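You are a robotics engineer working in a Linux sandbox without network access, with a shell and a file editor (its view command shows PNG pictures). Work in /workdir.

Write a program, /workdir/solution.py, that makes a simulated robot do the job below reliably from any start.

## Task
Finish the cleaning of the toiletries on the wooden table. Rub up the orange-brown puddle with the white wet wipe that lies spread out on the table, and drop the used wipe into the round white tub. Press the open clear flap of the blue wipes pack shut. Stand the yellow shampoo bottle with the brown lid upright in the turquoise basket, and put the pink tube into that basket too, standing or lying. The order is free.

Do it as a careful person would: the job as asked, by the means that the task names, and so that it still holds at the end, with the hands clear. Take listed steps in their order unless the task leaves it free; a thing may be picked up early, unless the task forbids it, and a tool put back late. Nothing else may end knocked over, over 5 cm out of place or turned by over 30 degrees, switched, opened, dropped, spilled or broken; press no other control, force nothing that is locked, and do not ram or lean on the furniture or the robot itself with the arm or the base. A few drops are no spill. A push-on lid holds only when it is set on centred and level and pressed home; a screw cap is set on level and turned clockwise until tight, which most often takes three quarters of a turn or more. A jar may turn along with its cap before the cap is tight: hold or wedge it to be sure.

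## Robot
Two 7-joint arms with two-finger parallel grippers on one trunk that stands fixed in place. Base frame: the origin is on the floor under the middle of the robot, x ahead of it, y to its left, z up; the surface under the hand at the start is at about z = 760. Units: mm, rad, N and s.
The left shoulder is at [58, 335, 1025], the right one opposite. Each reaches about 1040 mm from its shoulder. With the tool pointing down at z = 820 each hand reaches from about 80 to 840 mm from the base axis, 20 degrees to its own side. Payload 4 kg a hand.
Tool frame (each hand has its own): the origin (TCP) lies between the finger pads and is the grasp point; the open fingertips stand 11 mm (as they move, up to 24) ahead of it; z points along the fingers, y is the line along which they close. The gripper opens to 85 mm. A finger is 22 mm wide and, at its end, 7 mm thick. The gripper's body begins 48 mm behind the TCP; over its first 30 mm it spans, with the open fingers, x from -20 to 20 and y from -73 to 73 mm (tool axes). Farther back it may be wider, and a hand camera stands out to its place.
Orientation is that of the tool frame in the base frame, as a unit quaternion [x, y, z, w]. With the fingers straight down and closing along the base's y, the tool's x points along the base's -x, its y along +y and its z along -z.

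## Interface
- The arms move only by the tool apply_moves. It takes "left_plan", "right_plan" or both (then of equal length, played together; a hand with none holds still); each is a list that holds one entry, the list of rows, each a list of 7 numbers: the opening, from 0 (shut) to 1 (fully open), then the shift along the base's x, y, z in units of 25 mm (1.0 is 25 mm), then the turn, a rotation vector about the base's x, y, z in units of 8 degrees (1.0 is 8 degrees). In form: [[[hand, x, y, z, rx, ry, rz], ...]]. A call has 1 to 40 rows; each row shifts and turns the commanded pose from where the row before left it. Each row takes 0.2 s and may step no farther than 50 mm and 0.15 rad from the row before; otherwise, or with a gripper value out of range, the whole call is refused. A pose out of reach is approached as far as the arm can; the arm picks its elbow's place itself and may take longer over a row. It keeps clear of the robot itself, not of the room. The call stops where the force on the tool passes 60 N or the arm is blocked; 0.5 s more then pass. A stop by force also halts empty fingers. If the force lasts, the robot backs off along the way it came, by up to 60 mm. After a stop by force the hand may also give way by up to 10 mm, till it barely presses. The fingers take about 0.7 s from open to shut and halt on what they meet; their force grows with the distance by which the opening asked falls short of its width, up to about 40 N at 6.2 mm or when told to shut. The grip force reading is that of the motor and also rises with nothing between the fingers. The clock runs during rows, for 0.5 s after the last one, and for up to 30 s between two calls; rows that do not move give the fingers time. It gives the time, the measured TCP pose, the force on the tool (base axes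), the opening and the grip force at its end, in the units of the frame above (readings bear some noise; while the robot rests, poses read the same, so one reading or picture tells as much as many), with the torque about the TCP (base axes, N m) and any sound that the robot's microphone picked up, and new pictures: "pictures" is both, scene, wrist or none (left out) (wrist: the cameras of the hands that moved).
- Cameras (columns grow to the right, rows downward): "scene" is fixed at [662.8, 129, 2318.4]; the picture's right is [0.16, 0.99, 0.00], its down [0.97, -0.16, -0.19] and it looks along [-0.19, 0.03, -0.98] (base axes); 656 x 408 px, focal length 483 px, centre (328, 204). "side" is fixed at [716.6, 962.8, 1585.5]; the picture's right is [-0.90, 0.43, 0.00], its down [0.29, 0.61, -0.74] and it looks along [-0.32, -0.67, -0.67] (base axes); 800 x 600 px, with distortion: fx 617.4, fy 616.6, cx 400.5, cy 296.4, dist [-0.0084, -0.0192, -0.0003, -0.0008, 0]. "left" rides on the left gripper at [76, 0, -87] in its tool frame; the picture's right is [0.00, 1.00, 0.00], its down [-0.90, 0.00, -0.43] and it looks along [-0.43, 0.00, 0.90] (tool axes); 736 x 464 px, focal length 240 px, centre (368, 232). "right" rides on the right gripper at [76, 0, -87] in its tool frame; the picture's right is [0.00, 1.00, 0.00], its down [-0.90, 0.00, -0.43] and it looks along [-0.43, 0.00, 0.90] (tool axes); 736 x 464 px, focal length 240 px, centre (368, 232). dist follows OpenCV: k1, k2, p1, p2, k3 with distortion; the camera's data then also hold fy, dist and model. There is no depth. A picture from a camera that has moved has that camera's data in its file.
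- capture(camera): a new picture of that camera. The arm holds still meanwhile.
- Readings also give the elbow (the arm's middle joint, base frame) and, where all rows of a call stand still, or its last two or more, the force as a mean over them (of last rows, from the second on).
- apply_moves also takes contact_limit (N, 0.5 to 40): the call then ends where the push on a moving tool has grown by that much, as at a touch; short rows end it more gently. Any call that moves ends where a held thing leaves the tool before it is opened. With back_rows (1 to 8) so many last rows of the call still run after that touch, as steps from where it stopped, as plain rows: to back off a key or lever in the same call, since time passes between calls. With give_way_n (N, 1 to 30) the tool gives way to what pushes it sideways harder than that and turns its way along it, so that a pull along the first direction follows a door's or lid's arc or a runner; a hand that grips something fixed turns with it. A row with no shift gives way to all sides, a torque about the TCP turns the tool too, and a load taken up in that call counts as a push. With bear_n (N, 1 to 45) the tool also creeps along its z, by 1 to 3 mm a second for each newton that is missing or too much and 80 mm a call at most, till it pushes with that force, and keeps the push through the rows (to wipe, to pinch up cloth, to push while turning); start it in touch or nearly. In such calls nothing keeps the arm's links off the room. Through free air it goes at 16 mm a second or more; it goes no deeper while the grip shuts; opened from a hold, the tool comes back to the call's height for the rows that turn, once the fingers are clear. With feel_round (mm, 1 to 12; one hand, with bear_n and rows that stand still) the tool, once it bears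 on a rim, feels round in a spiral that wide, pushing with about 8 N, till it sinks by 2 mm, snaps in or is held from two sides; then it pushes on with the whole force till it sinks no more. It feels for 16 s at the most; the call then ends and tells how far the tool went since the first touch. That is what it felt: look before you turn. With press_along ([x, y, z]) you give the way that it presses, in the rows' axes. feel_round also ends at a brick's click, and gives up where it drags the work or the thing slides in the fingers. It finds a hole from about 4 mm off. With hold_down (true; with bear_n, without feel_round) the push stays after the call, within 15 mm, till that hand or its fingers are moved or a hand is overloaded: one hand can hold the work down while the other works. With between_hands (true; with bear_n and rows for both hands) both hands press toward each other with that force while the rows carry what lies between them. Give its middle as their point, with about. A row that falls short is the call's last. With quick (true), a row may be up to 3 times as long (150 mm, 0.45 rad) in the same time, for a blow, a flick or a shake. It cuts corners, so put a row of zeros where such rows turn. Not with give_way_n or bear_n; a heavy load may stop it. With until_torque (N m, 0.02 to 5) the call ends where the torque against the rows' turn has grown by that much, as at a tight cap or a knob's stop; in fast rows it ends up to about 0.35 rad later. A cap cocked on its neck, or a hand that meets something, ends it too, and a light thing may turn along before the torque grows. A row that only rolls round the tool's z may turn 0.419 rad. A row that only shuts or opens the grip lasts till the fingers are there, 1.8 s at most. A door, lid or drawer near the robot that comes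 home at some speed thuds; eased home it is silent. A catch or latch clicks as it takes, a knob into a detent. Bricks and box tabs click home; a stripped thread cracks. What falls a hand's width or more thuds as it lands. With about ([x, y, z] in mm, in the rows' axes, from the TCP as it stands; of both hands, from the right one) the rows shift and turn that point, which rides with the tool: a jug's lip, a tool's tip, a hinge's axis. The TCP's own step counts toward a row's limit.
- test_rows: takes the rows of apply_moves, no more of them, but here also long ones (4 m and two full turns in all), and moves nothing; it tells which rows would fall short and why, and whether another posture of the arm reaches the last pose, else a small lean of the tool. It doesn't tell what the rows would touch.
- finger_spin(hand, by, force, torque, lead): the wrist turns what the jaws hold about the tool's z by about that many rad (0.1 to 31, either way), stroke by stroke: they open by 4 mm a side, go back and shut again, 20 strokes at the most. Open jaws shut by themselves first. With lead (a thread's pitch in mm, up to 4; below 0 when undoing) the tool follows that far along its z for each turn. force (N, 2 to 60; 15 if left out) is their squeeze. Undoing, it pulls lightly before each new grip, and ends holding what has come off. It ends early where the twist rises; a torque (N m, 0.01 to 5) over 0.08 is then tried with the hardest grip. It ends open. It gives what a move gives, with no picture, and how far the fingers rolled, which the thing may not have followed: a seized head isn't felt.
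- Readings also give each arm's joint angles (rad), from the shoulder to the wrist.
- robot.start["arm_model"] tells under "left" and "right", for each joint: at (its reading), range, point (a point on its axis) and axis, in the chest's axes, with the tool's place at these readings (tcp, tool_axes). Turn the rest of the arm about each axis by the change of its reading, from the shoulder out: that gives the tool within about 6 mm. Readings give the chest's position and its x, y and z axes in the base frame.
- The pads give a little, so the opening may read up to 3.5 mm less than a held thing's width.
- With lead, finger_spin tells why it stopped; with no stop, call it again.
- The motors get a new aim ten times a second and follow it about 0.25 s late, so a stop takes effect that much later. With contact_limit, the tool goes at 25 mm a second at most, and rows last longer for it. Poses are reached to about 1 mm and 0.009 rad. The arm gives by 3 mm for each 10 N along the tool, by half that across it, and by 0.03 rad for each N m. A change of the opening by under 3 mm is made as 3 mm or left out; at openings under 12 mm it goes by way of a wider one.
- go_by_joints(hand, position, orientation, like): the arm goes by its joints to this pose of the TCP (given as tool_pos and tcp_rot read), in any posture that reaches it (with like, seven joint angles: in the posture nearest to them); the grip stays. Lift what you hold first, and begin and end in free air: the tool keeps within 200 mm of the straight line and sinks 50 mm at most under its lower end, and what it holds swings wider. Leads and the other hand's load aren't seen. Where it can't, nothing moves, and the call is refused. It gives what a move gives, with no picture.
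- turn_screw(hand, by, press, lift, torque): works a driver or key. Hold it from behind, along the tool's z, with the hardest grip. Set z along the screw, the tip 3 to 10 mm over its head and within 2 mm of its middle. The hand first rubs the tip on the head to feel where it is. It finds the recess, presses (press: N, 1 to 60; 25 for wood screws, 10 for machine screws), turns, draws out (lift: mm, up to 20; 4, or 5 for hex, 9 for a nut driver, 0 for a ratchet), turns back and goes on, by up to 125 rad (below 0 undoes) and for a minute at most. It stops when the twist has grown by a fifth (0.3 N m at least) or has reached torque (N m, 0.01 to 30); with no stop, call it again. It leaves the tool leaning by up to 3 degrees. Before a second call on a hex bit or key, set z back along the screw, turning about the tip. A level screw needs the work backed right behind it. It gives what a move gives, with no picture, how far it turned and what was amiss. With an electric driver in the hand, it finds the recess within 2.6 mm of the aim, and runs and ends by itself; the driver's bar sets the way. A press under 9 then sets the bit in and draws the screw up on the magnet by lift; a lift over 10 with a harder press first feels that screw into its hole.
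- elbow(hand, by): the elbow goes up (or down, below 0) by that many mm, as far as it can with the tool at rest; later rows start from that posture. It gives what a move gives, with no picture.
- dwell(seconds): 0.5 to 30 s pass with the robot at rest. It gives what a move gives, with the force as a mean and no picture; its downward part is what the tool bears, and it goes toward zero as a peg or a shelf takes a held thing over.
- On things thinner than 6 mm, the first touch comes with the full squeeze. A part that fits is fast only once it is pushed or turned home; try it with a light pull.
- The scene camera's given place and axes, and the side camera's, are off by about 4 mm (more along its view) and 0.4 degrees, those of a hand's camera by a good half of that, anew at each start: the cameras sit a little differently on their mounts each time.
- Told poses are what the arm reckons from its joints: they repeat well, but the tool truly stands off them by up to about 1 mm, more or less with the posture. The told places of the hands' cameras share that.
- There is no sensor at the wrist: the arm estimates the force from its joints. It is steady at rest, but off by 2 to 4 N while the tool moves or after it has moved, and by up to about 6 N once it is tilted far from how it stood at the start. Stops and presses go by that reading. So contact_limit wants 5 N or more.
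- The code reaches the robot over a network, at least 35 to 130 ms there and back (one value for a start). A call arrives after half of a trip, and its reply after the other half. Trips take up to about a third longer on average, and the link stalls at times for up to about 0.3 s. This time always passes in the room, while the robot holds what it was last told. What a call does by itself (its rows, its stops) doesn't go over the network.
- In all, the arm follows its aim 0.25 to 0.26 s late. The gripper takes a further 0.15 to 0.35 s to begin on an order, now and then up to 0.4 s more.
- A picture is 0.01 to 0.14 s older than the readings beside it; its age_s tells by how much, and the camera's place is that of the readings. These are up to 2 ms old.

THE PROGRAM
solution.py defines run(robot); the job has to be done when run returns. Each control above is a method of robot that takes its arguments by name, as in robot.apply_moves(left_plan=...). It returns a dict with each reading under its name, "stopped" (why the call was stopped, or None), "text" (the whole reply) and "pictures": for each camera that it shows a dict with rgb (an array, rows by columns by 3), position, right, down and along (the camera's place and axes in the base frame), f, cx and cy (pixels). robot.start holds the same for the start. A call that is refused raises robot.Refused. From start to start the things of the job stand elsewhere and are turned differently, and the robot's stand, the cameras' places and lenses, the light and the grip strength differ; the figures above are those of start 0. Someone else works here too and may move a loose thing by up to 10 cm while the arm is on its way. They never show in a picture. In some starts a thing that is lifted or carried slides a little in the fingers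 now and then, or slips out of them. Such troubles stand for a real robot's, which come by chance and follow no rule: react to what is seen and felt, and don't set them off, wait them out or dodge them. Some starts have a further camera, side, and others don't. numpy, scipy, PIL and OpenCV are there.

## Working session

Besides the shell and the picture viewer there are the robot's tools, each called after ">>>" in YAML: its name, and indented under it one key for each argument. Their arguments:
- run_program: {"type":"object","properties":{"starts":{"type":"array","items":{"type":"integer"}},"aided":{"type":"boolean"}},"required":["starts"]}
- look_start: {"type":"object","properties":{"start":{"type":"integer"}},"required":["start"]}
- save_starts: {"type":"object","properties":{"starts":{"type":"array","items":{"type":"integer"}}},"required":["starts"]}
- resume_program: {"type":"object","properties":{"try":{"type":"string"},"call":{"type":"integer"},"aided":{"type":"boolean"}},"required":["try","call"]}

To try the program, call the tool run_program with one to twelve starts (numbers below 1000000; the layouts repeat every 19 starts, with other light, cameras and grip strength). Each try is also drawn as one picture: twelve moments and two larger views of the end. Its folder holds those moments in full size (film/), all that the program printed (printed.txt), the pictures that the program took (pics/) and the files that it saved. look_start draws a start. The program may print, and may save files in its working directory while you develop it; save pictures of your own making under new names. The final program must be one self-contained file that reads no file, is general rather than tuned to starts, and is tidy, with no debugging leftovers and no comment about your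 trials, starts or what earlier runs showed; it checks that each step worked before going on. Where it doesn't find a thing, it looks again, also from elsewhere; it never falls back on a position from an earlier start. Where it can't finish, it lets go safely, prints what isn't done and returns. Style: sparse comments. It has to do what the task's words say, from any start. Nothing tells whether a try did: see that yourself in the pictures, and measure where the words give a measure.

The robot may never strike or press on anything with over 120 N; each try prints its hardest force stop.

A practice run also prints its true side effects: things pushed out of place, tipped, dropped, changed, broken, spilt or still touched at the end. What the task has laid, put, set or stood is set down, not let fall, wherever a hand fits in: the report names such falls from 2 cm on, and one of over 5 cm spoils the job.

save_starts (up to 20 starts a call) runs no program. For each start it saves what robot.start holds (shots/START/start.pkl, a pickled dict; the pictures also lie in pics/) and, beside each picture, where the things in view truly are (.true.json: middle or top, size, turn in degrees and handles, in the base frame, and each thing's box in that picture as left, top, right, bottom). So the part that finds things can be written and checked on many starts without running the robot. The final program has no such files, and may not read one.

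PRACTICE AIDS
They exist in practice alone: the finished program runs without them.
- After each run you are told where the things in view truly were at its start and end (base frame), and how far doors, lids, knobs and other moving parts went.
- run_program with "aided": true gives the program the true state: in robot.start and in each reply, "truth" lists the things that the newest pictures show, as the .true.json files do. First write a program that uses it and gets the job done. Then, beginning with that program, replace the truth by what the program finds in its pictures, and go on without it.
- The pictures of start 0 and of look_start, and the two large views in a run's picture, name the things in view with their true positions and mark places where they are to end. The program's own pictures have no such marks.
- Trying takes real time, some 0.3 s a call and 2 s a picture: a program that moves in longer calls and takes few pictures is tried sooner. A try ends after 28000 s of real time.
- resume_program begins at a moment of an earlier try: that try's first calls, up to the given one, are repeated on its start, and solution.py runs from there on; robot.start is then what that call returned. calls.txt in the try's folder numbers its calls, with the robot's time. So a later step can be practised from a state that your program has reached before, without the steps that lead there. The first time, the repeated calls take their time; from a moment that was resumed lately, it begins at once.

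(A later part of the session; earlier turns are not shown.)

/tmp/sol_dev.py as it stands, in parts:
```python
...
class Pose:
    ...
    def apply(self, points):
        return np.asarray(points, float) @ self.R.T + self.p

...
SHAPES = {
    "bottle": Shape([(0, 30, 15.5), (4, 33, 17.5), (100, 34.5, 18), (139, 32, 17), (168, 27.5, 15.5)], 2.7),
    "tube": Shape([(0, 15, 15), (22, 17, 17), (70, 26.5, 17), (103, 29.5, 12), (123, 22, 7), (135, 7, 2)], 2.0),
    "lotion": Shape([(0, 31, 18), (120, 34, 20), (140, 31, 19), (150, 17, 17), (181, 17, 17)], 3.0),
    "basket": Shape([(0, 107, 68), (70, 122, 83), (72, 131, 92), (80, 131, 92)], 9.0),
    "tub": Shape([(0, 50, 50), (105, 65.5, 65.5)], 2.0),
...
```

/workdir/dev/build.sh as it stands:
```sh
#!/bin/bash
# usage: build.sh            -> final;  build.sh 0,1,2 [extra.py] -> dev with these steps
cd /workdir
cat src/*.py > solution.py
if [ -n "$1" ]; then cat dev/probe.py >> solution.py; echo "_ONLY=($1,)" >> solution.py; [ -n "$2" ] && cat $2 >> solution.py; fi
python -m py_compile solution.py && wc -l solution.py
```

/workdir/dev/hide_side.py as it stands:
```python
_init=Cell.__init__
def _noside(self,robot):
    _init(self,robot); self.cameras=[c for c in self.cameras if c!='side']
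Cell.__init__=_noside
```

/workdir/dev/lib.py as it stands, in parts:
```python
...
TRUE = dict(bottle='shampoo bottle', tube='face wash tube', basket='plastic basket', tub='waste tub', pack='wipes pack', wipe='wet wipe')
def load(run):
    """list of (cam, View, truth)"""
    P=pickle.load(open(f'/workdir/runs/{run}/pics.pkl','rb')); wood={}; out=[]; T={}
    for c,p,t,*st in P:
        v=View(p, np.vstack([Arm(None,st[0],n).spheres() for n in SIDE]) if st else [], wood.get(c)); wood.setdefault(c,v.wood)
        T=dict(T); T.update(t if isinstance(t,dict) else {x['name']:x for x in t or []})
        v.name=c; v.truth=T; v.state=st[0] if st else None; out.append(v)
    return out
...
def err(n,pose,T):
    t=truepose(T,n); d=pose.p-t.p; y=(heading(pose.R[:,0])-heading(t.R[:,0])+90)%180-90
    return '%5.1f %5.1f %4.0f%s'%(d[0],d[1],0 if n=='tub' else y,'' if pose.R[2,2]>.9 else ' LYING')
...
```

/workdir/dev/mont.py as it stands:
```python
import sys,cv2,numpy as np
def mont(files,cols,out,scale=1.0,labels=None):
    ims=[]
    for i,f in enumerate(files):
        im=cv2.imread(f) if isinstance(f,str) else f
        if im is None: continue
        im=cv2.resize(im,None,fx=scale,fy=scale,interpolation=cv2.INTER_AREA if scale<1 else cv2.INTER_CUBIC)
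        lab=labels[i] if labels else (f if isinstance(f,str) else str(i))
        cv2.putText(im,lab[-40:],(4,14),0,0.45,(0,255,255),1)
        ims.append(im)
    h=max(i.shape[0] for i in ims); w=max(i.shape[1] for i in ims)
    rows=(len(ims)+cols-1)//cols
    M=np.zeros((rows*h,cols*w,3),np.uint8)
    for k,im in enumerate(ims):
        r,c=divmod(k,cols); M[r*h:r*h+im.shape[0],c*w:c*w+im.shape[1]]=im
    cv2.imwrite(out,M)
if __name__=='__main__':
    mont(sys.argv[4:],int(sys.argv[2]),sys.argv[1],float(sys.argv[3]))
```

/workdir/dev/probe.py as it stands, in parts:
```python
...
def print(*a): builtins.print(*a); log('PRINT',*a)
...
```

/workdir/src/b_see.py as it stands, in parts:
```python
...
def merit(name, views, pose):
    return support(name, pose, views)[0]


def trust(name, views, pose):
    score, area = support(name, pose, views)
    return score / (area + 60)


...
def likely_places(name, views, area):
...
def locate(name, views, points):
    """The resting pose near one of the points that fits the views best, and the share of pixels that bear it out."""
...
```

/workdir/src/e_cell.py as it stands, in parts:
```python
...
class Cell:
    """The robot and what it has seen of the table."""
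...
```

>>> run_program:
  starts: [99,94,98,76,77,78,81,82,83,84]
  aided: true

```text
start 99: the program ran to its end; ended at 28 s after 16 calls; force stops 0; side effects: none; picture: runs/020_start99/film.png
truly, at the start (base frame, mm): wet wipe middle [371.0, -75.0, 761.0], its own corners [[451.0, -9.0, 760.0], [273.0, -39.0, 760.0], [280.0, -76.0, 761.0], [457.0, -46.0, 761.0]], 66% lying open; waste tub middle [285.0, 510.0, 813.0], turned 106.0 degrees; wipes pack flap middle [434.0, -346.0, 823.0], turned to 120.0 degrees (shut 0.0, open 176.0); shampoo bottle middle [586.0, -8.0, 833.0], turned 3.0 degrees; basket top [649.0, 352.0, 764.0], turned 44.0 degrees; face wash tube middle [854.0, 172.0, 833.0], turned -82.0 degrees; plastic basket middle [649.0, 352.0, 800.0], turned 44.0 degrees; shampoo bottle lid middle [586.0, -8.0, 915.0], turned to -0.0 degrees (shut 0.0, open 150.0); wipes pack middle [427.0, -304.0, 778.0], turned -170.0 degrees
truly, at the end (base frame, mm): wet wipe middle [371.0, -75.0, 761.0], its own corners [[451.0, -9.0, 760.0], [273.0, -39.0, 760.0], [280.0, -76.0, 761.0], [457.0, -46.0, 761.0]], 66% lying open; waste tub middle [285.0, 510.0, 813.0], turned 106.0 degrees; wipes pack flap middle [434.0, -346.0, 823.0], turned to 120.0 degrees (shut 0.0, open 176.0); shampoo bottle middle [586.0, -8.0, 833.0], turned 3.0 degrees; basket top [649.0, 352.0, 764.0], turned 44.0 degrees; face wash tube middle [854.0, 172.0, 833.0], turned -82.0 degrees; plastic basket middle [649.0, 352.0, 800.0], turned 44.0 degrees; wipes pack middle [427.0, -304.0, 778.0], turned -170.0 degrees; shampoo bottle lid middle [586.0, -8.0, 915.0], turned to -0.0 degrees (shut 0.0, open 150.0); body wash bottle lid middle [838.0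, -298.0, 889.0], turned to -0.0 degrees (shut 0.0, open 150.0); bottle cap middle [840.0, -197.0, 932.0], turned -90.0 degrees; sponge middle [550.0, 620.0, 776.0]; sun lotion tube middle [833.0, -404.0, 833.0], turned -98.0 degrees
truly, parts that move: wipes pack flap turns from 0 (shut) to 176 (open) degrees: 120 at the start, 120 to 120 on the way, 120 at the end; shampoo bottle lid turns from 0 (shut) to 150 (open) degrees: -0 at the start, -0 to -0 on the way, -0 at the end; body wash bottle lid turns from 0 (shut) to 150 (open) degrees: -0 at the start, -0 to -0 on the way, -0 at the end
Not done: rubbing up the puddle.

start 94: the program ran to its end; ended at 26 s after 16 calls; force stops 0; side effects: none; picture: runs/020_start94/film.png
truly, at the start (base frame, mm): wet wipe middle [371.0, -25.0, 761.0], its own corners [[451.0, 41.0, 760.0], [273.0, 11.0, 760.0], [280.0, -26.0, 761.0], [457.0, 4.0, 761.0]], 66% lying open; waste tub middle [343.0, 559.0, 813.0], turned -14.0 degrees; wipes pack flap middle [434.0, -296.0, 823.0], turned to 120.0 degrees (shut 0.0, open 176.0); shampoo bottle middle [519.0, -58.0, 833.0], turned -135.0 degrees; basket top [474.0, 332.0, 764.0], turned 4.0 degrees; face wash tube middle [854.0, 222.0, 833.0], turned -82.0 degrees; plastic basket middle [474.0, 332.0, 800.0], turned 4.0 degrees; shampoo bottle lid middle [519.0, -58.0, 915.0], turned to -0.0 degrees (shut 0.0, open 150.0); wipes pack middle [427.0, -254.0, 778.0], turned -170.0 degrees
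truly, at the end (base frame, mm): wet wipe middle [371.0, -25.0, 761.0], its own corners [[451.0, 41.0, 760.0], [273.0, 11.0, 760.0], [280.0, -26.0, 761.0], [457.0, 4.0, 761.0]], 66% lying open; waste tub middle [343.0, 559.0, 813.0], turned -14.0 degrees; wipes pack flap middle [434.0, -296.0, 823.0], turned to 120.0 degrees (shut 0.0, open 176.0); shampoo bottle middle [519.0, -58.0, 833.0], turned -135.0 degrees; basket top [474.0, 332.0, 764.0], turned 4.0 degrees; face wash tube middle [854.0, 222.0, 833.0], turned -82.0 degrees; plastic basket middle [474.0, 332.0, 800.0], turned 4.0 degrees; shampoo bottle lid middle [519.0, -58.0, 915.0], turned to -0.0 degrees (shut 0.0, open 150.0); wipes pack middle [427.0, -254.0, 778.0], turned -170.0 degrees; body wash bottle lid middle [838.0, -248.0, 889.0], turned to -0.0 degrees (shut 0.0, open 150.0); bottle cap middle [840.0, -147.0, 932.0], turned -90.0 degrees; sun lotion tube middle [833.0, -354.0, 833.0], turned -98.0 degrees; bottle cap middle [852.0, 138.0, 924.0], turned -87.0 degrees
truly, parts that move: wipes pack flap turns from 0 (shut) to 176 (open) degrees: 120 at the start, 120 to 120 on the way, 120 at the end; shampoo bottle lid turns from 0 (shut) to 150 (open) degrees: -0 at the start, -0 to -0 on the way, -0 at the end; body wash bottle lid turns from 0 (shut) to 150 (open) degrees: -0 at the start, -0 to -0 on the way, -0 at the end
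Not done: rubbing up the puddle.

start 98: the program ran to its end; ended at 28 s after 16 calls; force stops 0; side effects: none; picture: runs/020_start98/film.png
truly, at the start (base frame, mm): wet wipe middle [371.0, -75.0, 761.0], its own corners [[451.0, -9.0, 760.0], [273.0, -39.0, 760.0], [280.0, -76.0, 761.0], [457.0, -46.0, 761.0]], 66% lying open; waste tub middle [477.0, 482.0, 813.0], turned -162.0 degrees; wipes pack flap middle [434.0, -346.0, 823.0], turned to 120.0 degrees (shut 0.0, open 176.0); shampoo bottle middle [704.0, -226.0, 833.0], turned -9.0 degrees; basket top [625.0, 188.0, 764.0], turned 63.0 degrees; face wash tube middle [854.0, 172.0, 833.0], turned -82.0 degrees; plastic basket middle [625.0, 188.0, 800.0], turned 63.0 degrees; shampoo bottle lid middle [704.0, -226.0, 915.0], turned to -0.0 degrees (shut 0.0, open 150.0); wipes pack middle [427.0, -304.0, 778.0], turned -170.0 degrees; bottle cap middle [840.0, -197.0, 932.0], turned -90.0 degrees; body wash bottle lid middle [838.0, -298.0, 889.0], turned to -0.0 degrees (shut 0.0, open 150.0); bottle cap middle [854.0, -109.0, 920.0], turned -88.0 degrees
truly, at the end (base frame, mm): wet wipe middle [371.0, -75.0, 761.0], its own corners [[451.0, -9.0, 760.0], [273.0, -39.0, 760.0], [280.0, -76.0, 761.0], [457.0, -46.0, 761.0]], 66% lying open; waste tub middle [477.0, 482.0, 813.0], turned -162.0 degrees; wipes pack flap middle [434.0, -346.0, 823.0], turned to 120.0 degrees (shut 0.0, open 176.0); shampoo bottle middle [704.0, -226.0, 833.0], turned -9.0 degrees; basket top [625.0, 188.0, 764.0], turned 63.0 degrees; face wash tube middle [854.0, 172.0, 833.0], turned -82.0 degrees; plastic basket middle [625.0, 188.0, 800.0], turned 63.0 degrees; shampoo bottle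 lid middle [704.0, -226.0, 915.0], turned to -0.0 degrees (shut 0.0, open 150.0); wipes pack middle [427.0, -304.0, 778.0], turned -170.0 degrees; body wash bottle lid middle [838.0, -298.0, 889.0], turned to -0.0 degrees (shut 0.0, open 150.0); bottle cap middle [840.0, -197.0, 932.0], turned -90.0 degrees; sponge middle [550.0, 620.0, 776.0]; sun lotion tube middle [833.0, -404.0, 833.0], turned -98.0 degrees
truly, parts that move: wipes pack flap turns from 0 (shut) to 176 (open) degrees: 120 at the start, 120 to 120 on the way, 120 at the end; shampoo bottle lid turns from 0 (shut) to 150 (open) degrees: -0 at the start, -0 to -0 on the way, -0 at the end; body wash bottle lid turns from 0 (shut) to 150 (open) degrees: -0 at the start, -0 to -0 on the way, -0 at the end
Not done: rubbing up the puddle.

start 76: the program ran to its end; ended at 29 s after 16 calls; force stops 0; side effects: none; picture: runs/020_start76/film.png
truly, at the start (base frame, mm): wet wipe middle [371.0, 25.0, 761.0], its own corners [[451.0, 91.0, 760.0], [273.0, 61.0, 760.0], [280.0, 24.0, 761.0], [457.0, 54.0, 761.0]], 66% lying open; waste tub middle [305.0, 598.0, 813.0], turned 102.0 degrees; wipes pack flap middle [434.0, -246.0, 823.0], turned to 120.0 degrees (shut 0.0, open 176.0); shampoo bottle middle [636.0, -201.0, 833.0], turned -23.0 degrees; basket top [569.0, 480.0, 764.0], turned -22.0 degrees; face wash tube middle [854.0, 272.0, 833.0], turned -82.0 degrees; plastic basket middle [569.0, 480.0, 800.0], turned -22.0 degrees; shampoo bottle lid middle [636.0, -201.0, 915.0], turned to -0.0 degrees (shut 0.0, open 150.0); wipes pack middle [427.0, -204.0, 778.0], turned -170.0 degrees; bottle cap middle [840.0, -97.0, 932.0], turned -90.0 degrees
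truly, at the end (base frame, mm): wet wipe middle [371.0, 25.0, 761.0], its own corners [[451.0, 91.0, 760.0], [273.0, 61.0, 760.0], [280.0, 24.0, 761.0], [457.0, 54.0, 761.0]], 66% lying open; waste tub middle [305.0, 598.0, 813.0], turned 102.0 degrees; wipes pack flap middle [434.0, -246.0, 823.0], turned to 120.0 degrees (shut 0.0, open 176.0); shampoo bottle middle [636.0, -201.0, 833.0], turned -23.0 degrees; basket top [569.0, 480.0, 764.0], turned -22.0 degrees; face wash tube middle [854.0, 272.0, 833.0], turned -82.0 degrees; plastic basket middle [569.0, 480.0, 800.0], turned -22.0 degrees; shampoo bottle lid middle [636.0, -201.0, 915.0], turned to -0.0 degrees (shut 0.0, open 150.0); wipes pack middle [427.0, -204.0, 778.0], turned -170.0 degrees; bottle cap middle [852.0, 188.0, 924.0], turned -87.0 degrees; body wash bottle lid middle [838.0, -198.0, 889.0], turned to -0.0 degrees (shut 0.0, open 150.0); sun lotion tube middle [833.0, -304.0, 833.0], turned -98.0 degrees
truly, parts that move: wipes pack flap turns from 0 (shut) to 176 (open) degrees: 120 at the start, 120 to 120 on the way, 120 at the end; shampoo bottle lid turns from 0 (shut) to 150 (open) degrees: -0 at the start, -0 to -0 on the way, -0 at the end; body wash bottle lid turns from 0 (shut) to 150 (open) degrees: -0 at the start, -0 to -0 on the way, -0 at the end
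Not done: rubbing up the puddle.

start 77: the program ran to its end; ended at 26 s after 16 calls; force stops 0; side effects: none; picture: runs/020_start77/film.png
truly, at the start (base frame, mm): wet wipe middle [371.0, -25.0, 761.0], its own corners [[451.0, 41.0, 760.0], [273.0, 11.0, 760.0], [280.0, -26.0, 761.0], [457.0, 4.0, 761.0]], 66% lying open; waste tub middle [292.0, 428.0, 813.0], turned 172.0 degrees; wipes pack flap middle [434.0, -296.0, 823.0], turned to 120.0 degrees (shut 0.0, open 176.0); shampoo bottle middle [521.0, 105.0, 833.0], turned -2.0 degrees; basket top [598.0, 352.0, 764.0], turned 89.0 degrees; face wash tube middle [854.0, 222.0, 833.0], turned -82.0 degrees; plastic basket middle [598.0, 352.0, 800.0], turned 89.0 degrees; shampoo bottle lid middle [521.0, 105.0, 915.0], turned to -0.0 degrees (shut 0.0, open 150.0); wipes pack middle [427.0, -254.0, 778.0], turned -170.0 degrees; bottle cap middle [840.0, -147.0, 932.0], turned -90.0 degrees; bottle cap middle [854.0, -59.0, 920.0], turned -88.0 degrees
truly, at the end (base frame, mm): wet wipe middle [371.0, -25.0, 761.0], its own corners [[451.0, 41.0, 760.0], [273.0, 11.0, 760.0], [280.0, -26.0, 761.0], [457.0, 4.0, 761.0]], 66% lying open; waste tub middle [292.0, 428.0, 813.0], turned 172.0 degrees; wipes pack flap middle [434.0, -296.0, 823.0], turned to 120.0 degrees (shut 0.0, open 176.0); shampoo bottle middle [521.0, 105.0, 833.0], turned -2.0 degrees; basket top [598.0, 352.0, 764.0], turned 89.0 degrees; face wash tube middle [854.0, 222.0, 833.0], turned -82.0 degrees; plastic basket middle [598.0, 352.0, 800.0], turned 89.0 degrees; shampoo bottle lid middle [521.0, 105.0, 915.0], turned to -0.0 degrees (shut 0.0, open 150.0); wipes pack middle [427.0, -254.0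, 778.0], turned -170.0 degrees; body wash bottle lid middle [838.0, -248.0, 889.0], turned to -0.0 degrees (shut 0.0, open 150.0); bottle cap middle [840.0, -147.0, 932.0], turned -90.0 degrees; sun lotion tube middle [833.0, -354.0, 833.0], turned -98.0 degrees; bottle cap middle [852.0, 138.0, 924.0], turned -87.0 degrees
truly, parts that move: wipes pack flap turns from 0 (shut) to 176 (open) degrees: 120 at the start, 120 to 120 on the way, 120 at the end; shampoo bottle lid turns from 0 (shut) to 150 (open) degrees: -0 at the start, -0 to -0 on the way, -0 at the end; body wash bottle lid turns from 0 (shut) to 150 (open) degrees: -0 at the start, -0 to -0 on the way, -0 at the end
Not done: rubbing up the puddle.

start 78: the program ran to its end; ended at 28 s after 16 calls; force stops 0; side effects: none; picture: runs/020_start78/film.png
truly, at the start (base frame, mm): wet wipe middle [371.0, 25.0, 761.0], its own corners [[451.0, 91.0, 760.0], [273.0, 61.0, 760.0], [280.0, 24.0, 761.0], [457.0, 54.0, 761.0]], 66% lying open; waste tub middle [325.0, 514.0, 813.0], turned -178.0 degrees; wipes pack flap middle [434.0, -246.0, 823.0], turned to 120.0 degrees (shut 0.0, open 176.0); shampoo bottle middle [701.0, 119.0, 833.0], turned 84.0 degrees; basket top [699.0, 406.0, 764.0], turned -103.0 degrees; face wash tube middle [854.0, 272.0, 833.0], turned -82.0 degrees; plastic basket middle [699.0, 406.0, 800.0], turned -103.0 degrees; shampoo bottle lid middle [701.0, 119.0, 915.0], turned to -0.0 degrees (shut 0.0, open 150.0); wipes pack middle [427.0, -204.0, 778.0], turned -170.0 degrees; bottle cap middle [852.0, 188.0, 924.0], turned -87.0 degrees
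truly, at the end (base frame, mm): wet wipe middle [371.0, 25.0, 761.0], its own corners [[451.0, 91.0, 760.0], [273.0, 61.0, 760.0], [280.0, 24.0, 761.0], [457.0, 54.0, 761.0]], 66% lying open; waste tub middle [325.0, 514.0, 813.0], turned -178.0 degrees; wipes pack flap middle [434.0, -246.0, 823.0], turned to 120.0 degrees (shut 0.0, open 176.0); shampoo bottle middle [701.0, 119.0, 833.0], turned 84.0 degrees; basket top [699.0, 406.0, 764.0], turned -103.0 degrees; face wash tube middle [854.0, 272.0, 833.0], turned -82.0 degrees; plastic basket middle [699.0, 406.0, 800.0], turned -103.0 degrees; wipes pack middle [427.0, -204.0, 778.0], turned -170.0 degrees; shampoo bottle lid middle [701.0, 119.0, 915.0], turned to -0.0 degrees (shut 0.0, open 150.0); bottle cap middle [852.0, 188.0, 924.0], turned -87.0 degrees; body wash bottle lid middle [838.0, -198.0, 889.0], turned to -0.0 degrees (shut 0.0, open 150.0); sun lotion tube middle [833.0, -304.0, 833.0], turned -98.0 degrees
truly, parts that move: wipes pack flap turns from 0 (shut) to 176 (open) degrees: 120 at the start, 120 to 120 on the way, 120 at the end; shampoo bottle lid turns from 0 (shut) to 150 (open) degrees: -0 at the start, -0 to -0 on the way, -0 at the end; body wash bottle lid turns from 0 (shut) to 150 (open) degrees: -0 at the start, -0 to -0 on the way, -0 at the end
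Not done: rubbing up the puddle.

start 81: the program ran to its end; ended at 28 s after 16 calls; force stops 0; side effects: none; picture: runs/020_start81/film.png
truly, at the start (base frame, mm): wet wipe middle [371.0, 25.0, 761.0], its own corners [[451.0, 91.0, 760.0], [273.0, 61.0, 760.0], [280.0, 24.0, 761.0], [457.0, 54.0, 761.0]], 66% lying open; waste tub middle [309.0, 441.0, 813.0], turned 90.0 degrees; wipes pack flap middle [434.0, -246.0, 823.0], turned to 120.0 degrees (shut 0.0, open 176.0); shampoo bottle middle [517.0, -62.0, 833.0], turned 77.0 degrees; basket top [630.0, 456.0, 764.0], turned -21.0 degrees; face wash tube middle [854.0, 272.0, 833.0], turned -82.0 degrees; plastic basket middle [630.0, 456.0, 800.0], turned -21.0 degrees; shampoo bottle lid middle [517.0, -62.0, 915.0], turned to -0.0 degrees (shut 0.0, open 150.0); wipes pack middle [427.0, -204.0, 778.0], turned -170.0 degrees; bottle cap middle [840.0, -97.0, 932.0], turned -90.0 degrees
truly, at the end (base frame, mm): wet wipe middle [371.0, 25.0, 761.0], its own corners [[451.0, 91.0, 760.0], [273.0, 61.0, 760.0], [280.0, 24.0, 761.0], [457.0, 54.0, 761.0]], 66% lying open; waste tub middle [309.0, 441.0, 813.0], turned 90.0 degrees; wipes pack flap middle [434.0, -246.0, 823.0], turned to 120.0 degrees (shut 0.0, open 176.0); shampoo bottle middle [517.0, -62.0, 833.0], turned 77.0 degrees; basket top [630.0, 456.0, 764.0], turned -21.0 degrees; face wash tube middle [854.0, 272.0, 833.0], turned -82.0 degrees; plastic basket middle [630.0, 456.0, 800.0], turned -21.0 degrees; shampoo bottle lid middle [517.0, -62.0, 915.0], turned to -0.0 degrees (shut 0.0, open 150.0); wipes pack middle [427.0, -204.0, 778.0], turned -170.0 degrees; body wash bottle lid middle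 [838.0, -198.0, 889.0], turned to -0.0 degrees (shut 0.0, open 150.0); bottle cap middle [852.0, 188.0, 924.0], turned -87.0 degrees; sun lotion tube middle [833.0, -304.0, 833.0], turned -98.0 degrees
truly, parts that move: wipes pack flap turns from 0 (shut) to 176 (open) degrees: 120 at the start, 120 to 120 on the way, 120 at the end; shampoo bottle lid turns from 0 (shut) to 150 (open) degrees: -0 at the start, -0 to -0 on the way, -0 at the end; body wash bottle lid turns from 0 (shut) to 150 (open) degrees: -0 at the start, -0 to -0 on the way, -0 at the end
Not done: rubbing up the puddle.

start 82: the program ran to its end; ended at 26 s after 16 calls; force stops 0; side effects: none; picture: runs/020_start82/film.png
truly, at the start (base frame, mm): wet wipe middle [371.0, 25.0, 761.0], its own corners [[451.0, 91.0, 760.0], [273.0, 61.0, 760.0], [280.0, 24.0, 761.0], [457.0, 54.0, 761.0]], 66% lying open; waste tub middle [515.0, 510.0, 813.0], turned -148.0 degrees; wipes pack flap middle [434.0, -246.0, 823.0], turned to 120.0 degrees (shut 0.0, open 176.0); shampoo bottle middle [638.0, -92.0, 833.0], turned -124.0 degrees; basket top [617.0, 230.0, 764.0], turned 113.0 degrees; face wash tube middle [854.0, 272.0, 833.0], turned -82.0 degrees; plastic basket middle [617.0, 230.0, 800.0], turned 113.0 degrees; shampoo bottle lid middle [638.0, -92.0, 915.0], turned to -0.0 degrees (shut 0.0, open 150.0); wipes pack middle [427.0, -204.0, 778.0], turned -170.0 degrees
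truly, at the end (base frame, mm): wet wipe middle [371.0, 25.0, 761.0], its own corners [[451.0, 91.0, 760.0], [273.0, 61.0, 760.0], [280.0, 24.0, 761.0], [457.0, 54.0, 761.0]], 66% lying open; waste tub middle [515.0, 510.0, 813.0], turned -148.0 degrees; wipes pack flap middle [434.0, -246.0, 823.0], turned to 120.0 degrees (shut 0.0, open 176.0); shampoo bottle middle [638.0, -92.0, 833.0], turned -124.0 degrees; basket top [617.0, 230.0, 764.0], turned 113.0 degrees; face wash tube middle [854.0, 272.0, 833.0], turned -82.0 degrees; plastic basket middle [617.0, 230.0, 800.0], turned 113.0 degrees; shampoo bottle lid middle [638.0, -92.0, 915.0], turned to -0.0 degrees (shut 0.0, open 150.0); wipes pack middle [427.0, -204.0, 778.0], turned -170.0 degrees; bottle cap middle [852.0, 188.0, 924.0], turned -87.0 degrees; body wash bottle lid middle [838.0, -198.0, 889.0], turned to -0.0 degrees (shut 0.0, open 150.0); sun lotion tube middle [833.0, -304.0, 833.0], turned -98.0 degrees
truly, parts that move: wipes pack flap turns from 0 (shut) to 176 (open) degrees: 120 at the start, 120 to 120 on the way, 120 at the end; shampoo bottle lid turns from 0 (shut) to 150 (open) degrees: -0 at the start, -0 to -0 on the way, -0 at the end; body wash bottle lid turns from 0 (shut) to 150 (open) degrees: -0 at the start, -0 to -0 on the way, -0 at the end
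Not done: rubbing up the puddle.

start 83: the program ran to its end; ended at 27 s after 16 calls; force stops 0; side effects: none; picture: runs/020_start83/film.png
truly, at the start (base frame, mm): wet wipe middle [371.0, 25.0, 761.0], its own corners [[451.0, 91.0, 760.0], [273.0, 61.0, 760.0], [280.0, 24.0, 761.0], [457.0, 54.0, 761.0]], 66% lying open; waste tub middle [393.0, 632.0, 813.0], turned -154.0 degrees; wipes pack flap middle [434.0, -246.0, 823.0], turned to 120.0 degrees (shut 0.0, open 176.0); shampoo bottle middle [600.0, -36.0, 833.0], turned -171.0 degrees; basket top [671.0, 376.0, 764.0], turned 122.0 degrees; face wash tube middle [854.0, 272.0, 833.0], turned -82.0 degrees; plastic basket middle [671.0, 376.0, 800.0], turned 122.0 degrees; shampoo bottle lid middle [600.0, -36.0, 915.0], turned to -0.0 degrees (shut 0.0, open 150.0); wipes pack middle [427.0, -204.0, 778.0], turned -170.0 degrees; bottle cap middle [840.0, -97.0, 932.0], turned -90.0 degrees; bottle cap middle [852.0, 188.0, 924.0], turned -87.0 degrees
truly, at the end (base frame, mm): wet wipe middle [371.0, 25.0, 761.0], its own corners [[451.0, 91.0, 760.0], [273.0, 61.0, 760.0], [280.0, 24.0, 761.0], [457.0, 54.0, 761.0]], 66% lying open; waste tub middle [393.0, 632.0, 813.0], turned -154.0 degrees; wipes pack flap middle [434.0, -246.0, 823.0], turned to 120.0 degrees (shut 0.0, open 176.0); shampoo bottle middle [600.0, -36.0, 833.0], turned -171.0 degrees; basket top [671.0, 376.0, 764.0], turned 122.0 degrees; face wash tube middle [854.0, 272.0, 833.0], turned -82.0 degrees; plastic basket middle [671.0, 376.0, 800.0], turned 122.0 degrees; wipes pack middle [427.0, -204.0, 778.0], turned -170.0 degrees; shampoo bottle lid middle [600.0, -36.0, 915.0], turned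 to -0.0 degrees (shut 0.0, open 150.0); bottle cap middle [852.0, 188.0, 924.0], turned -87.0 degrees; body wash bottle lid middle [838.0, -198.0, 889.0], turned to -0.0 degrees (shut 0.0, open 150.0); sun lotion tube middle [833.0, -304.0, 833.0], turned -98.0 degrees
truly, parts that move: wipes pack flap turns from 0 (shut) to 176 (open) degrees: 120 at the start, 120 to 120 on the way, 120 at the end; shampoo bottle lid turns from 0 (shut) to 150 (open) degrees: -0 at the start, -0 to -0 on the way, -0 at the end; body wash bottle lid turns from 0 (shut) to 150 (open) degrees: -0 at the start, -0 to -0 on the way, -0 at the end
Not done: rubbing up the puddle.

start 84: the program ran to its end; ended at 29 s after 16 calls; force stops 0; side effects: none; picture: runs/020_start84/film.png
truly, at the start (base frame, mm): wet wipe middle [421.0, -25.0, 761.0], its own corners [[501.0, 41.0, 760.0], [323.0, 11.0, 760.0], [330.0, -26.0, 761.0], [507.0, 4.0, 761.0]], 66% lying open; waste tub middle [407.0, 417.0, 813.0], turned -134.0 degrees; wipes pack flap middle [484.0, -296.0, 823.0], turned to 120.0 degrees (shut 0.0, open 176.0); shampoo bottle middle [762.0, -231.0, 833.0], turned -106.0 degrees; basket top [712.0, 213.0, 764.0], turned -93.0 degrees; face wash tube middle [904.0, 222.0, 833.0], turned -82.0 degrees; plastic basket middle [712.0, 213.0, 800.0], turned -93.0 degrees; wipes pack middle [477.0, -254.0, 778.0], turned -170.0 degrees; shampoo bottle lid middle [762.0, -231.0, 915.0], turned to -0.0 degrees (shut 0.0, open 150.0)
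truly, at the end (base frame, mm): wet wipe middle [421.0, -25.0, 761.0], its own corners [[501.0, 41.0, 760.0], [323.0, 11.0, 760.0], [330.0, -26.0, 761.0], [507.0, 4.0, 761.0]], 66% lying open; waste tub middle [407.0, 417.0, 813.0], turned -134.0 degrees; wipes pack flap middle [484.0, -296.0, 823.0], turned to 120.0 degrees (shut 0.0, open 176.0); shampoo bottle middle [762.0, -231.0, 833.0], turned -106.0 degrees; basket top [712.0, 213.0, 764.0], turned -93.0 degrees; face wash tube middle [904.0, 222.0, 833.0], turned -82.0 degrees; plastic basket middle [712.0, 213.0, 800.0], turned -93.0 degrees; wipes pack middle [477.0, -254.0, 778.0], turned -170.0 degrees; shampoo bottle lid middle [762.0, -231.0, 915.0], turned to -0.0 degrees (shut 0.0, open 150.0)
truly, parts that move: wipes pack flap turns from 0 (shut) to 176 (open) degrees: 120 at the start, 120 to 120 on the way, 120 at the end; shampoo bottle lid turns from 0 (shut) to 150 (open) degrees: -0 at the start, -0 to -0 on the way, -0 at the end
Not done: rubbing up the puddle.
```

```bash
cd /workdir/dev && cat > t34.py <<'E'
from lib import *
import types, sol_dev
def survey(run,lo,hi,side,cell=None):
    P=[p for p in pickle.load(open(f'/workdir/runs/{run}/pics.pkl','rb'))[lo:hi] if side or p[0]!='side']
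    cams=[c for c in ('scene','right','left','side') if any(p[0]==c for p in P)]
    cell=cell or Cell(types.SimpleNamespace(start=dict(P[0][3],pictures=dict.fromkeys(cams)),Refused=KeyError)); allv=[]; n=len(P)
    def look(*cs):
        out=[]
        for _ in cs or cams:
            c,p,T,st,k=P.pop(0); cell.state.update(st); cell.T=T
            cell.robot=types.SimpleNamespace(capture=lambda camera:{'pictures':{camera:p}})
            out+=Cell.look(cell,c); out[-1].name=c
        allv.extend(out); return out
    cell.look=look; cell.withdraw=lambda a:None
    for a in cell.arms: a.move=lambda *a,**k:None
    cell.survey(n>9); return cell,allv
def cmap(cell):
    im=np.zeros((280,500,3),np.uint8)
    for pts,col in [(cell.clutter,None)]+[(p.apply(SHAPES[n].skin),(0,200,0)) for n,p in cell.things.items()]+[(cell.wipe,(255,255,255)),(cell.puddle,(0,140,255))]:
        if pts is None: continue
        pts=pts[np.argsort(pts[:,2])]; r=np.clip((1010-pts[:,0])/3,0,279).astype(int); c=np.clip((1000-pts[:,1])/3.2,0,499).astype(int)
        for dr in (0,1):
          for dc in (0,1): im[np.minimum(r+dr,279),np.minimum(c+dc,499)]=col or np.column_stack([255-np.clip(pts[:,2]-760,0,255),0*r,np.clip((pts[:,2]-760)*1.3,0,255)])
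    return im
if __name__=='__main__':
  ims=[];lab=[]
  for f in sorted(glob.glob(f'/workdir/runs/{sys.argv[1]}_start*')):
    run=f.split('/')[-1]
    for side in (1,0):
        t=time.time(); cell,V=survey(run,0,8,side); t=time.time()-t; T=cell.T; s=''
        for n in ('basket','pack','tub','bottle','tube'):
            if n in cell.things: s+=' | %s %s q%.2f'%(n[:4],err(n,cell.things[n],T),trust(n,V,cell.things[n]))
            else: s+=f' | {n} MISSING'
        pl=[np.array([*p[:2],760]) for p in likely_places('tub',V,cell.extent) if np.linalg.norm(p[:2]-T[TRUE['tub']]['centre'][:2])>120]
        p2,q2=locate('tub',V,pl)
        print(run[-2:],side,s,'| tubs %.0f/%.0f'%(merit('tub',V,cell.things['tub']),merit('tub',V,p2) if p2 else 0),'w',len(cell.wipe)*9,'p',len(cell.puddle)*9,'%.0fs'%t,flush=True)
        ims.append(cmap(cell)); lab.append(f'{run[-2:]} {side}')
  mont(ims,4,'/tmp/m.png',1,lab)
E
python t34.py 020
```

```text
76 1  | bask   0.3   1.4   -0 q0.94 | pack   1.5  -0.4    0 q0.91 | tub   1.0   2.7    0 q0.83 | bott   0.2  -1.0    2 q0.81 | tube  -0.9  -0.5   -9 q0.75 | tubs 18624/-3975 w 16722 p 3861 10s
76 0  | bask   1.2   1.4    0 q0.94 | pack   1.7  -0.5    0 q0.91 | tub   1.6   4.9    0 q0.87 | bott   0.6  -1.3    2 q0.82 | tube   4.5   2.0    2 q0.85 | tubs 12294/-4206 w 16578 p 3843 9s
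77 1  | bask  -3.1   0.3    0 q0.90 | pack  -3.4   3.7    0 q0.97 | tub  -2.5   0.1    0 q0.94 | bott  -4.0   1.2    1 q0.91 | tube  -4.0  -0.5   -2 q0.84 | tubs 19109/-313 w 16623 p 3834 10s
77 0  | bask  -2.9   0.6    0 q0.89 | pack  -3.4   4.0    0 q0.96 | tub  -1.7   1.5    0 q0.95 | bott  -4.0   1.3    1 q0.91 | tube  -3.5  -0.0   -2 q0.84 | tubs 12689/-339 w 16632 p 3879 9s
78 1  | bask  -1.9  -1.1   -0 q0.92 | pack   0.2   2.6    0 q0.91 | tub  -0.3  -0.7    0 q0.88 | bott  -0.1   1.5    2 q0.84 | tube  -0.1   1.5   -3 q0.69 | tubs 14568/-3182 w 16335 p 3924 10s
78 0  | bask  -2.6  -1.6    0 q0.91 | pack  -0.5   3.1    0 q0.89 | tub  -0.7  -0.8    0 q0.88 | bott  -0.9   1.2    1 q0.85 | tube  -0.9   1.3    1 q0.74 | tubs 12056/-1905 w 16281 p 3834 9s
81 1  | bask  -0.4  -0.9    0 q0.92 | pack   1.6  -0.2    0 q0.82 | tub  -1.1  -3.3    0 q0.82 | bott   0.5  -2.7    4 q0.67 | tube  -1.0  -4.2    3 q0.75 | tubs 16192/-2676 w 15912 p 3843 10s
81 0  | bask  -2.8  -0.6   -0 q0.90 | pack   1.5   0.1    0 q0.85 | tub  -2.8   1.2    0 q0.86 | bott   0.2  -2.0    5 q0.66 | tube  -1.0  -2.6    3 q0.77 | tubs 11399/-1833 w 15795 p 3888 8s
82 1  | bask   1.1  -0.5    0 q0.94 | pack  -1.4   0.5    0 q0.93 | tub   2.6  -1.7    0 q0.92 | bott   1.3  -0.7   -5 q0.84 | tube   0.7  -0.5   -4 q0.83 | tubs 33058/-12084 w 16677 p 3933 9s
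82 0  | bask   0.1  -0.8    0 q0.94 | pack  -2.0   0.6    0 q0.93 | tub   2.1  -1.5    0 q0.96 | bott   0.9  -0.7   -4 q0.84 | tube   0.4  -0.1   -1 q0.83 | tubs 22742/-10723 w 16722 p 3861 8s
83 1  | bask   2.7  -0.4   -0 q0.92 | pack  -0.1   0.7    0 q0.95 | tub   3.5  -2.0    0 q0.82 | bott   1.2   0.7    1 q0.83 | tube   1.1   0.5   -2 q0.83 | tubs 18827/-3098 w 16182 p 3852 9s
83 0  | bask   1.8  -0.3   -0 q0.93 | pack  -0.1   0.7    0 q0.95 | tub   2.7   0.3    0 q0.83 | bott   0.6   0.9    2 q0.87 | tube   0.5   0.6   -1 q0.85 | tubs 13492/-3386 w 16335 p 3771 7s
84 1  | bask   1.0  -0.3    0 q0.95 | pack  -1.5   0.2    0 q0.94 | tub   1.3  -0.7    0 q0.94 | bott   1.0  -1.6   -4 q0.87 | tube   2.5   0.1   -5 q0.84 | tubs 29818/-5561 w 16821 p 3717 8s
84 0  | bask   0.4   0.2    0 q0.96 | pack  -1.4   0.3    0 q0.94 | tub   0.9   0.1    0 q0.96 | bott   0.9  -1.7   -3 q0.87 | tube   3.0   0.5   -5 q0.85 | tubs 20511/-2585 w 16875 p 3735 7s
94 1  | bask  -1.6   2.0    0 q0.93 | pack  -2.1   2.1   -1 q0.91 | tub  -1.8   1.7    0 q0.91 | bott  -1.0   1.0    3 q0.70 | tube  -2.0   0.3    2 q0.76 | tubs 15228/-2584 w 16506 p 3852 8s
94 0  | bask  -1.5   1.9    0 q0.93 | pack  -2.2   0.9   -0 q0.91 | tub  -1.8   1.2    0 q0.93 | bott  -0.9   0.2    2 q0.70 | tube  -1.6   0.3    2 q0.84 | tubs 13565/-1838 w 16569 p 3708 7s
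98 1  | bask   2.0   0.9    0 q0.94 | pack   3.4   0.4    0 q0.94 | tub   3.1   1.6    0 q0.93 | bott   2.4  -0.1    2 q0.81 | tube   5.1   1.0    0 q0.85 | tubs 25808/-8381 w 16740 p 4068 8s
98 0  | bask   2.0   0.1   -0 q0.95 | pack   3.2   0.1    0 q0.96 | tub   3.0   1.1    0 q0.97 | bott   2.1  -0.3    3 q0.83 | tube   5.2   0.9    0 q0.85 | tubs 22713/-7638 w 16704 p 3942 7s
99 1  | bask   1.3  -0.7   -1 q0.94 | pack   0.3  -0.4   -0 q0.91 | tub  -0.3   0.5    0 q0.87 | bott  -0.3  -4.3    3 q0.81 | tube   2.4  -2.7   -3 q0.88 | tubs 15377/1783 w 16749 p 3861 8s
99 0  | bask   0.5  -1.7   -1 q0.94 | pack   0.4  -0.4    0 q0.91 | tub  -1.5   2.5    0 q0.92 | bott  -0.9  -4.3    2 q0.78 | tube   3.4  -2.4   -3 q0.90 | tubs 10407/1783 w 16686 p 3870 7s
```

View /tmp/m.png

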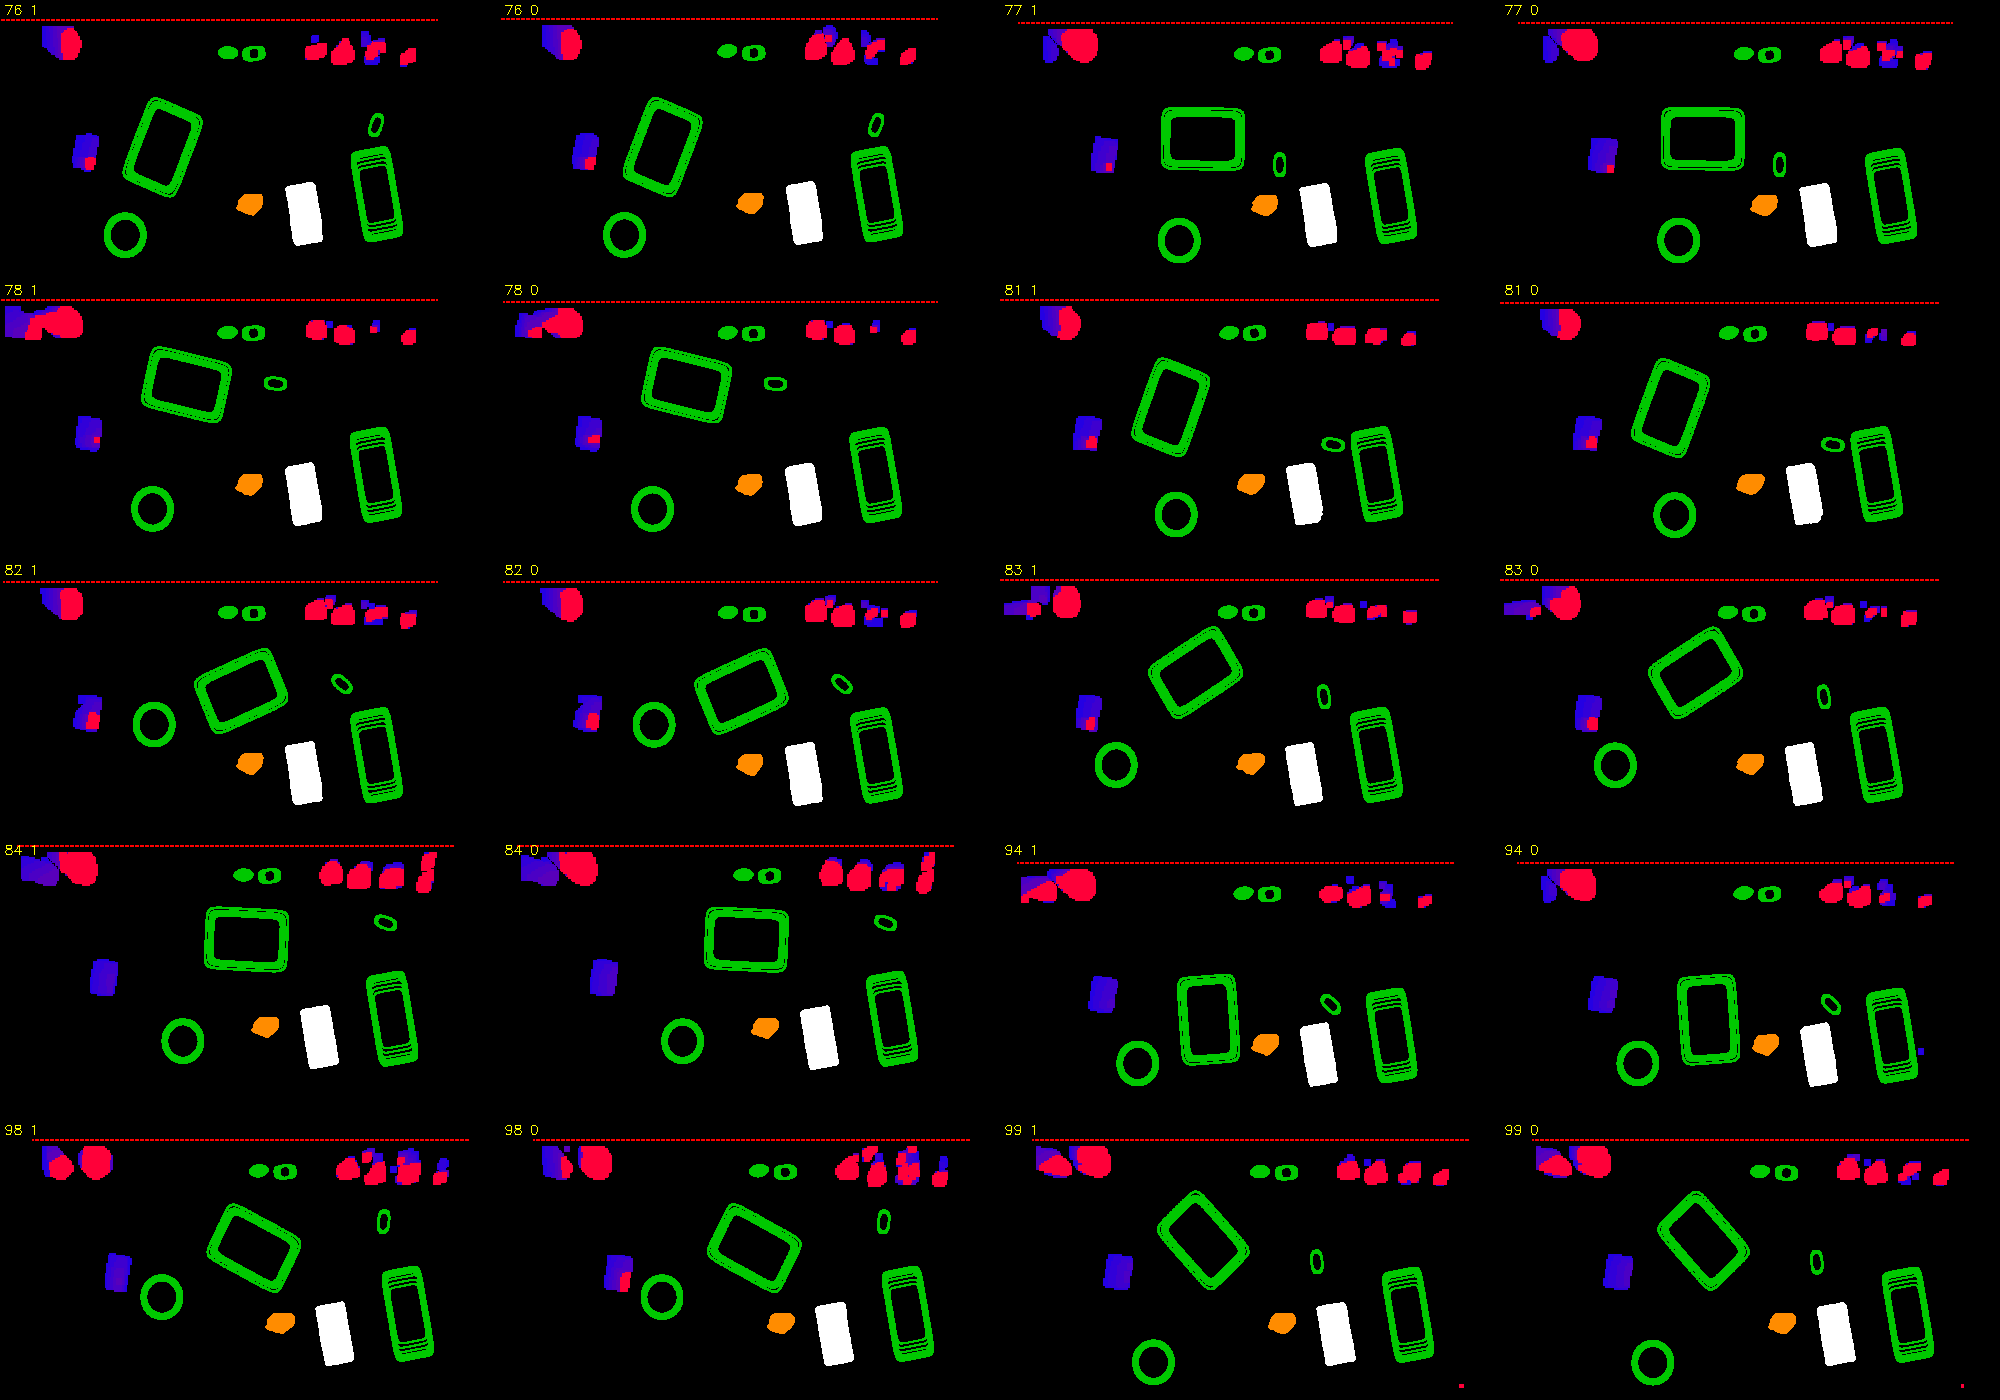

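```bash
cd /workdir && dev/build.sh 0,1,2,3 dev/hide_side.py && rm -rf backup/src_021 && cp -r src backup/src_021
```

```text
1366 solution.py
```

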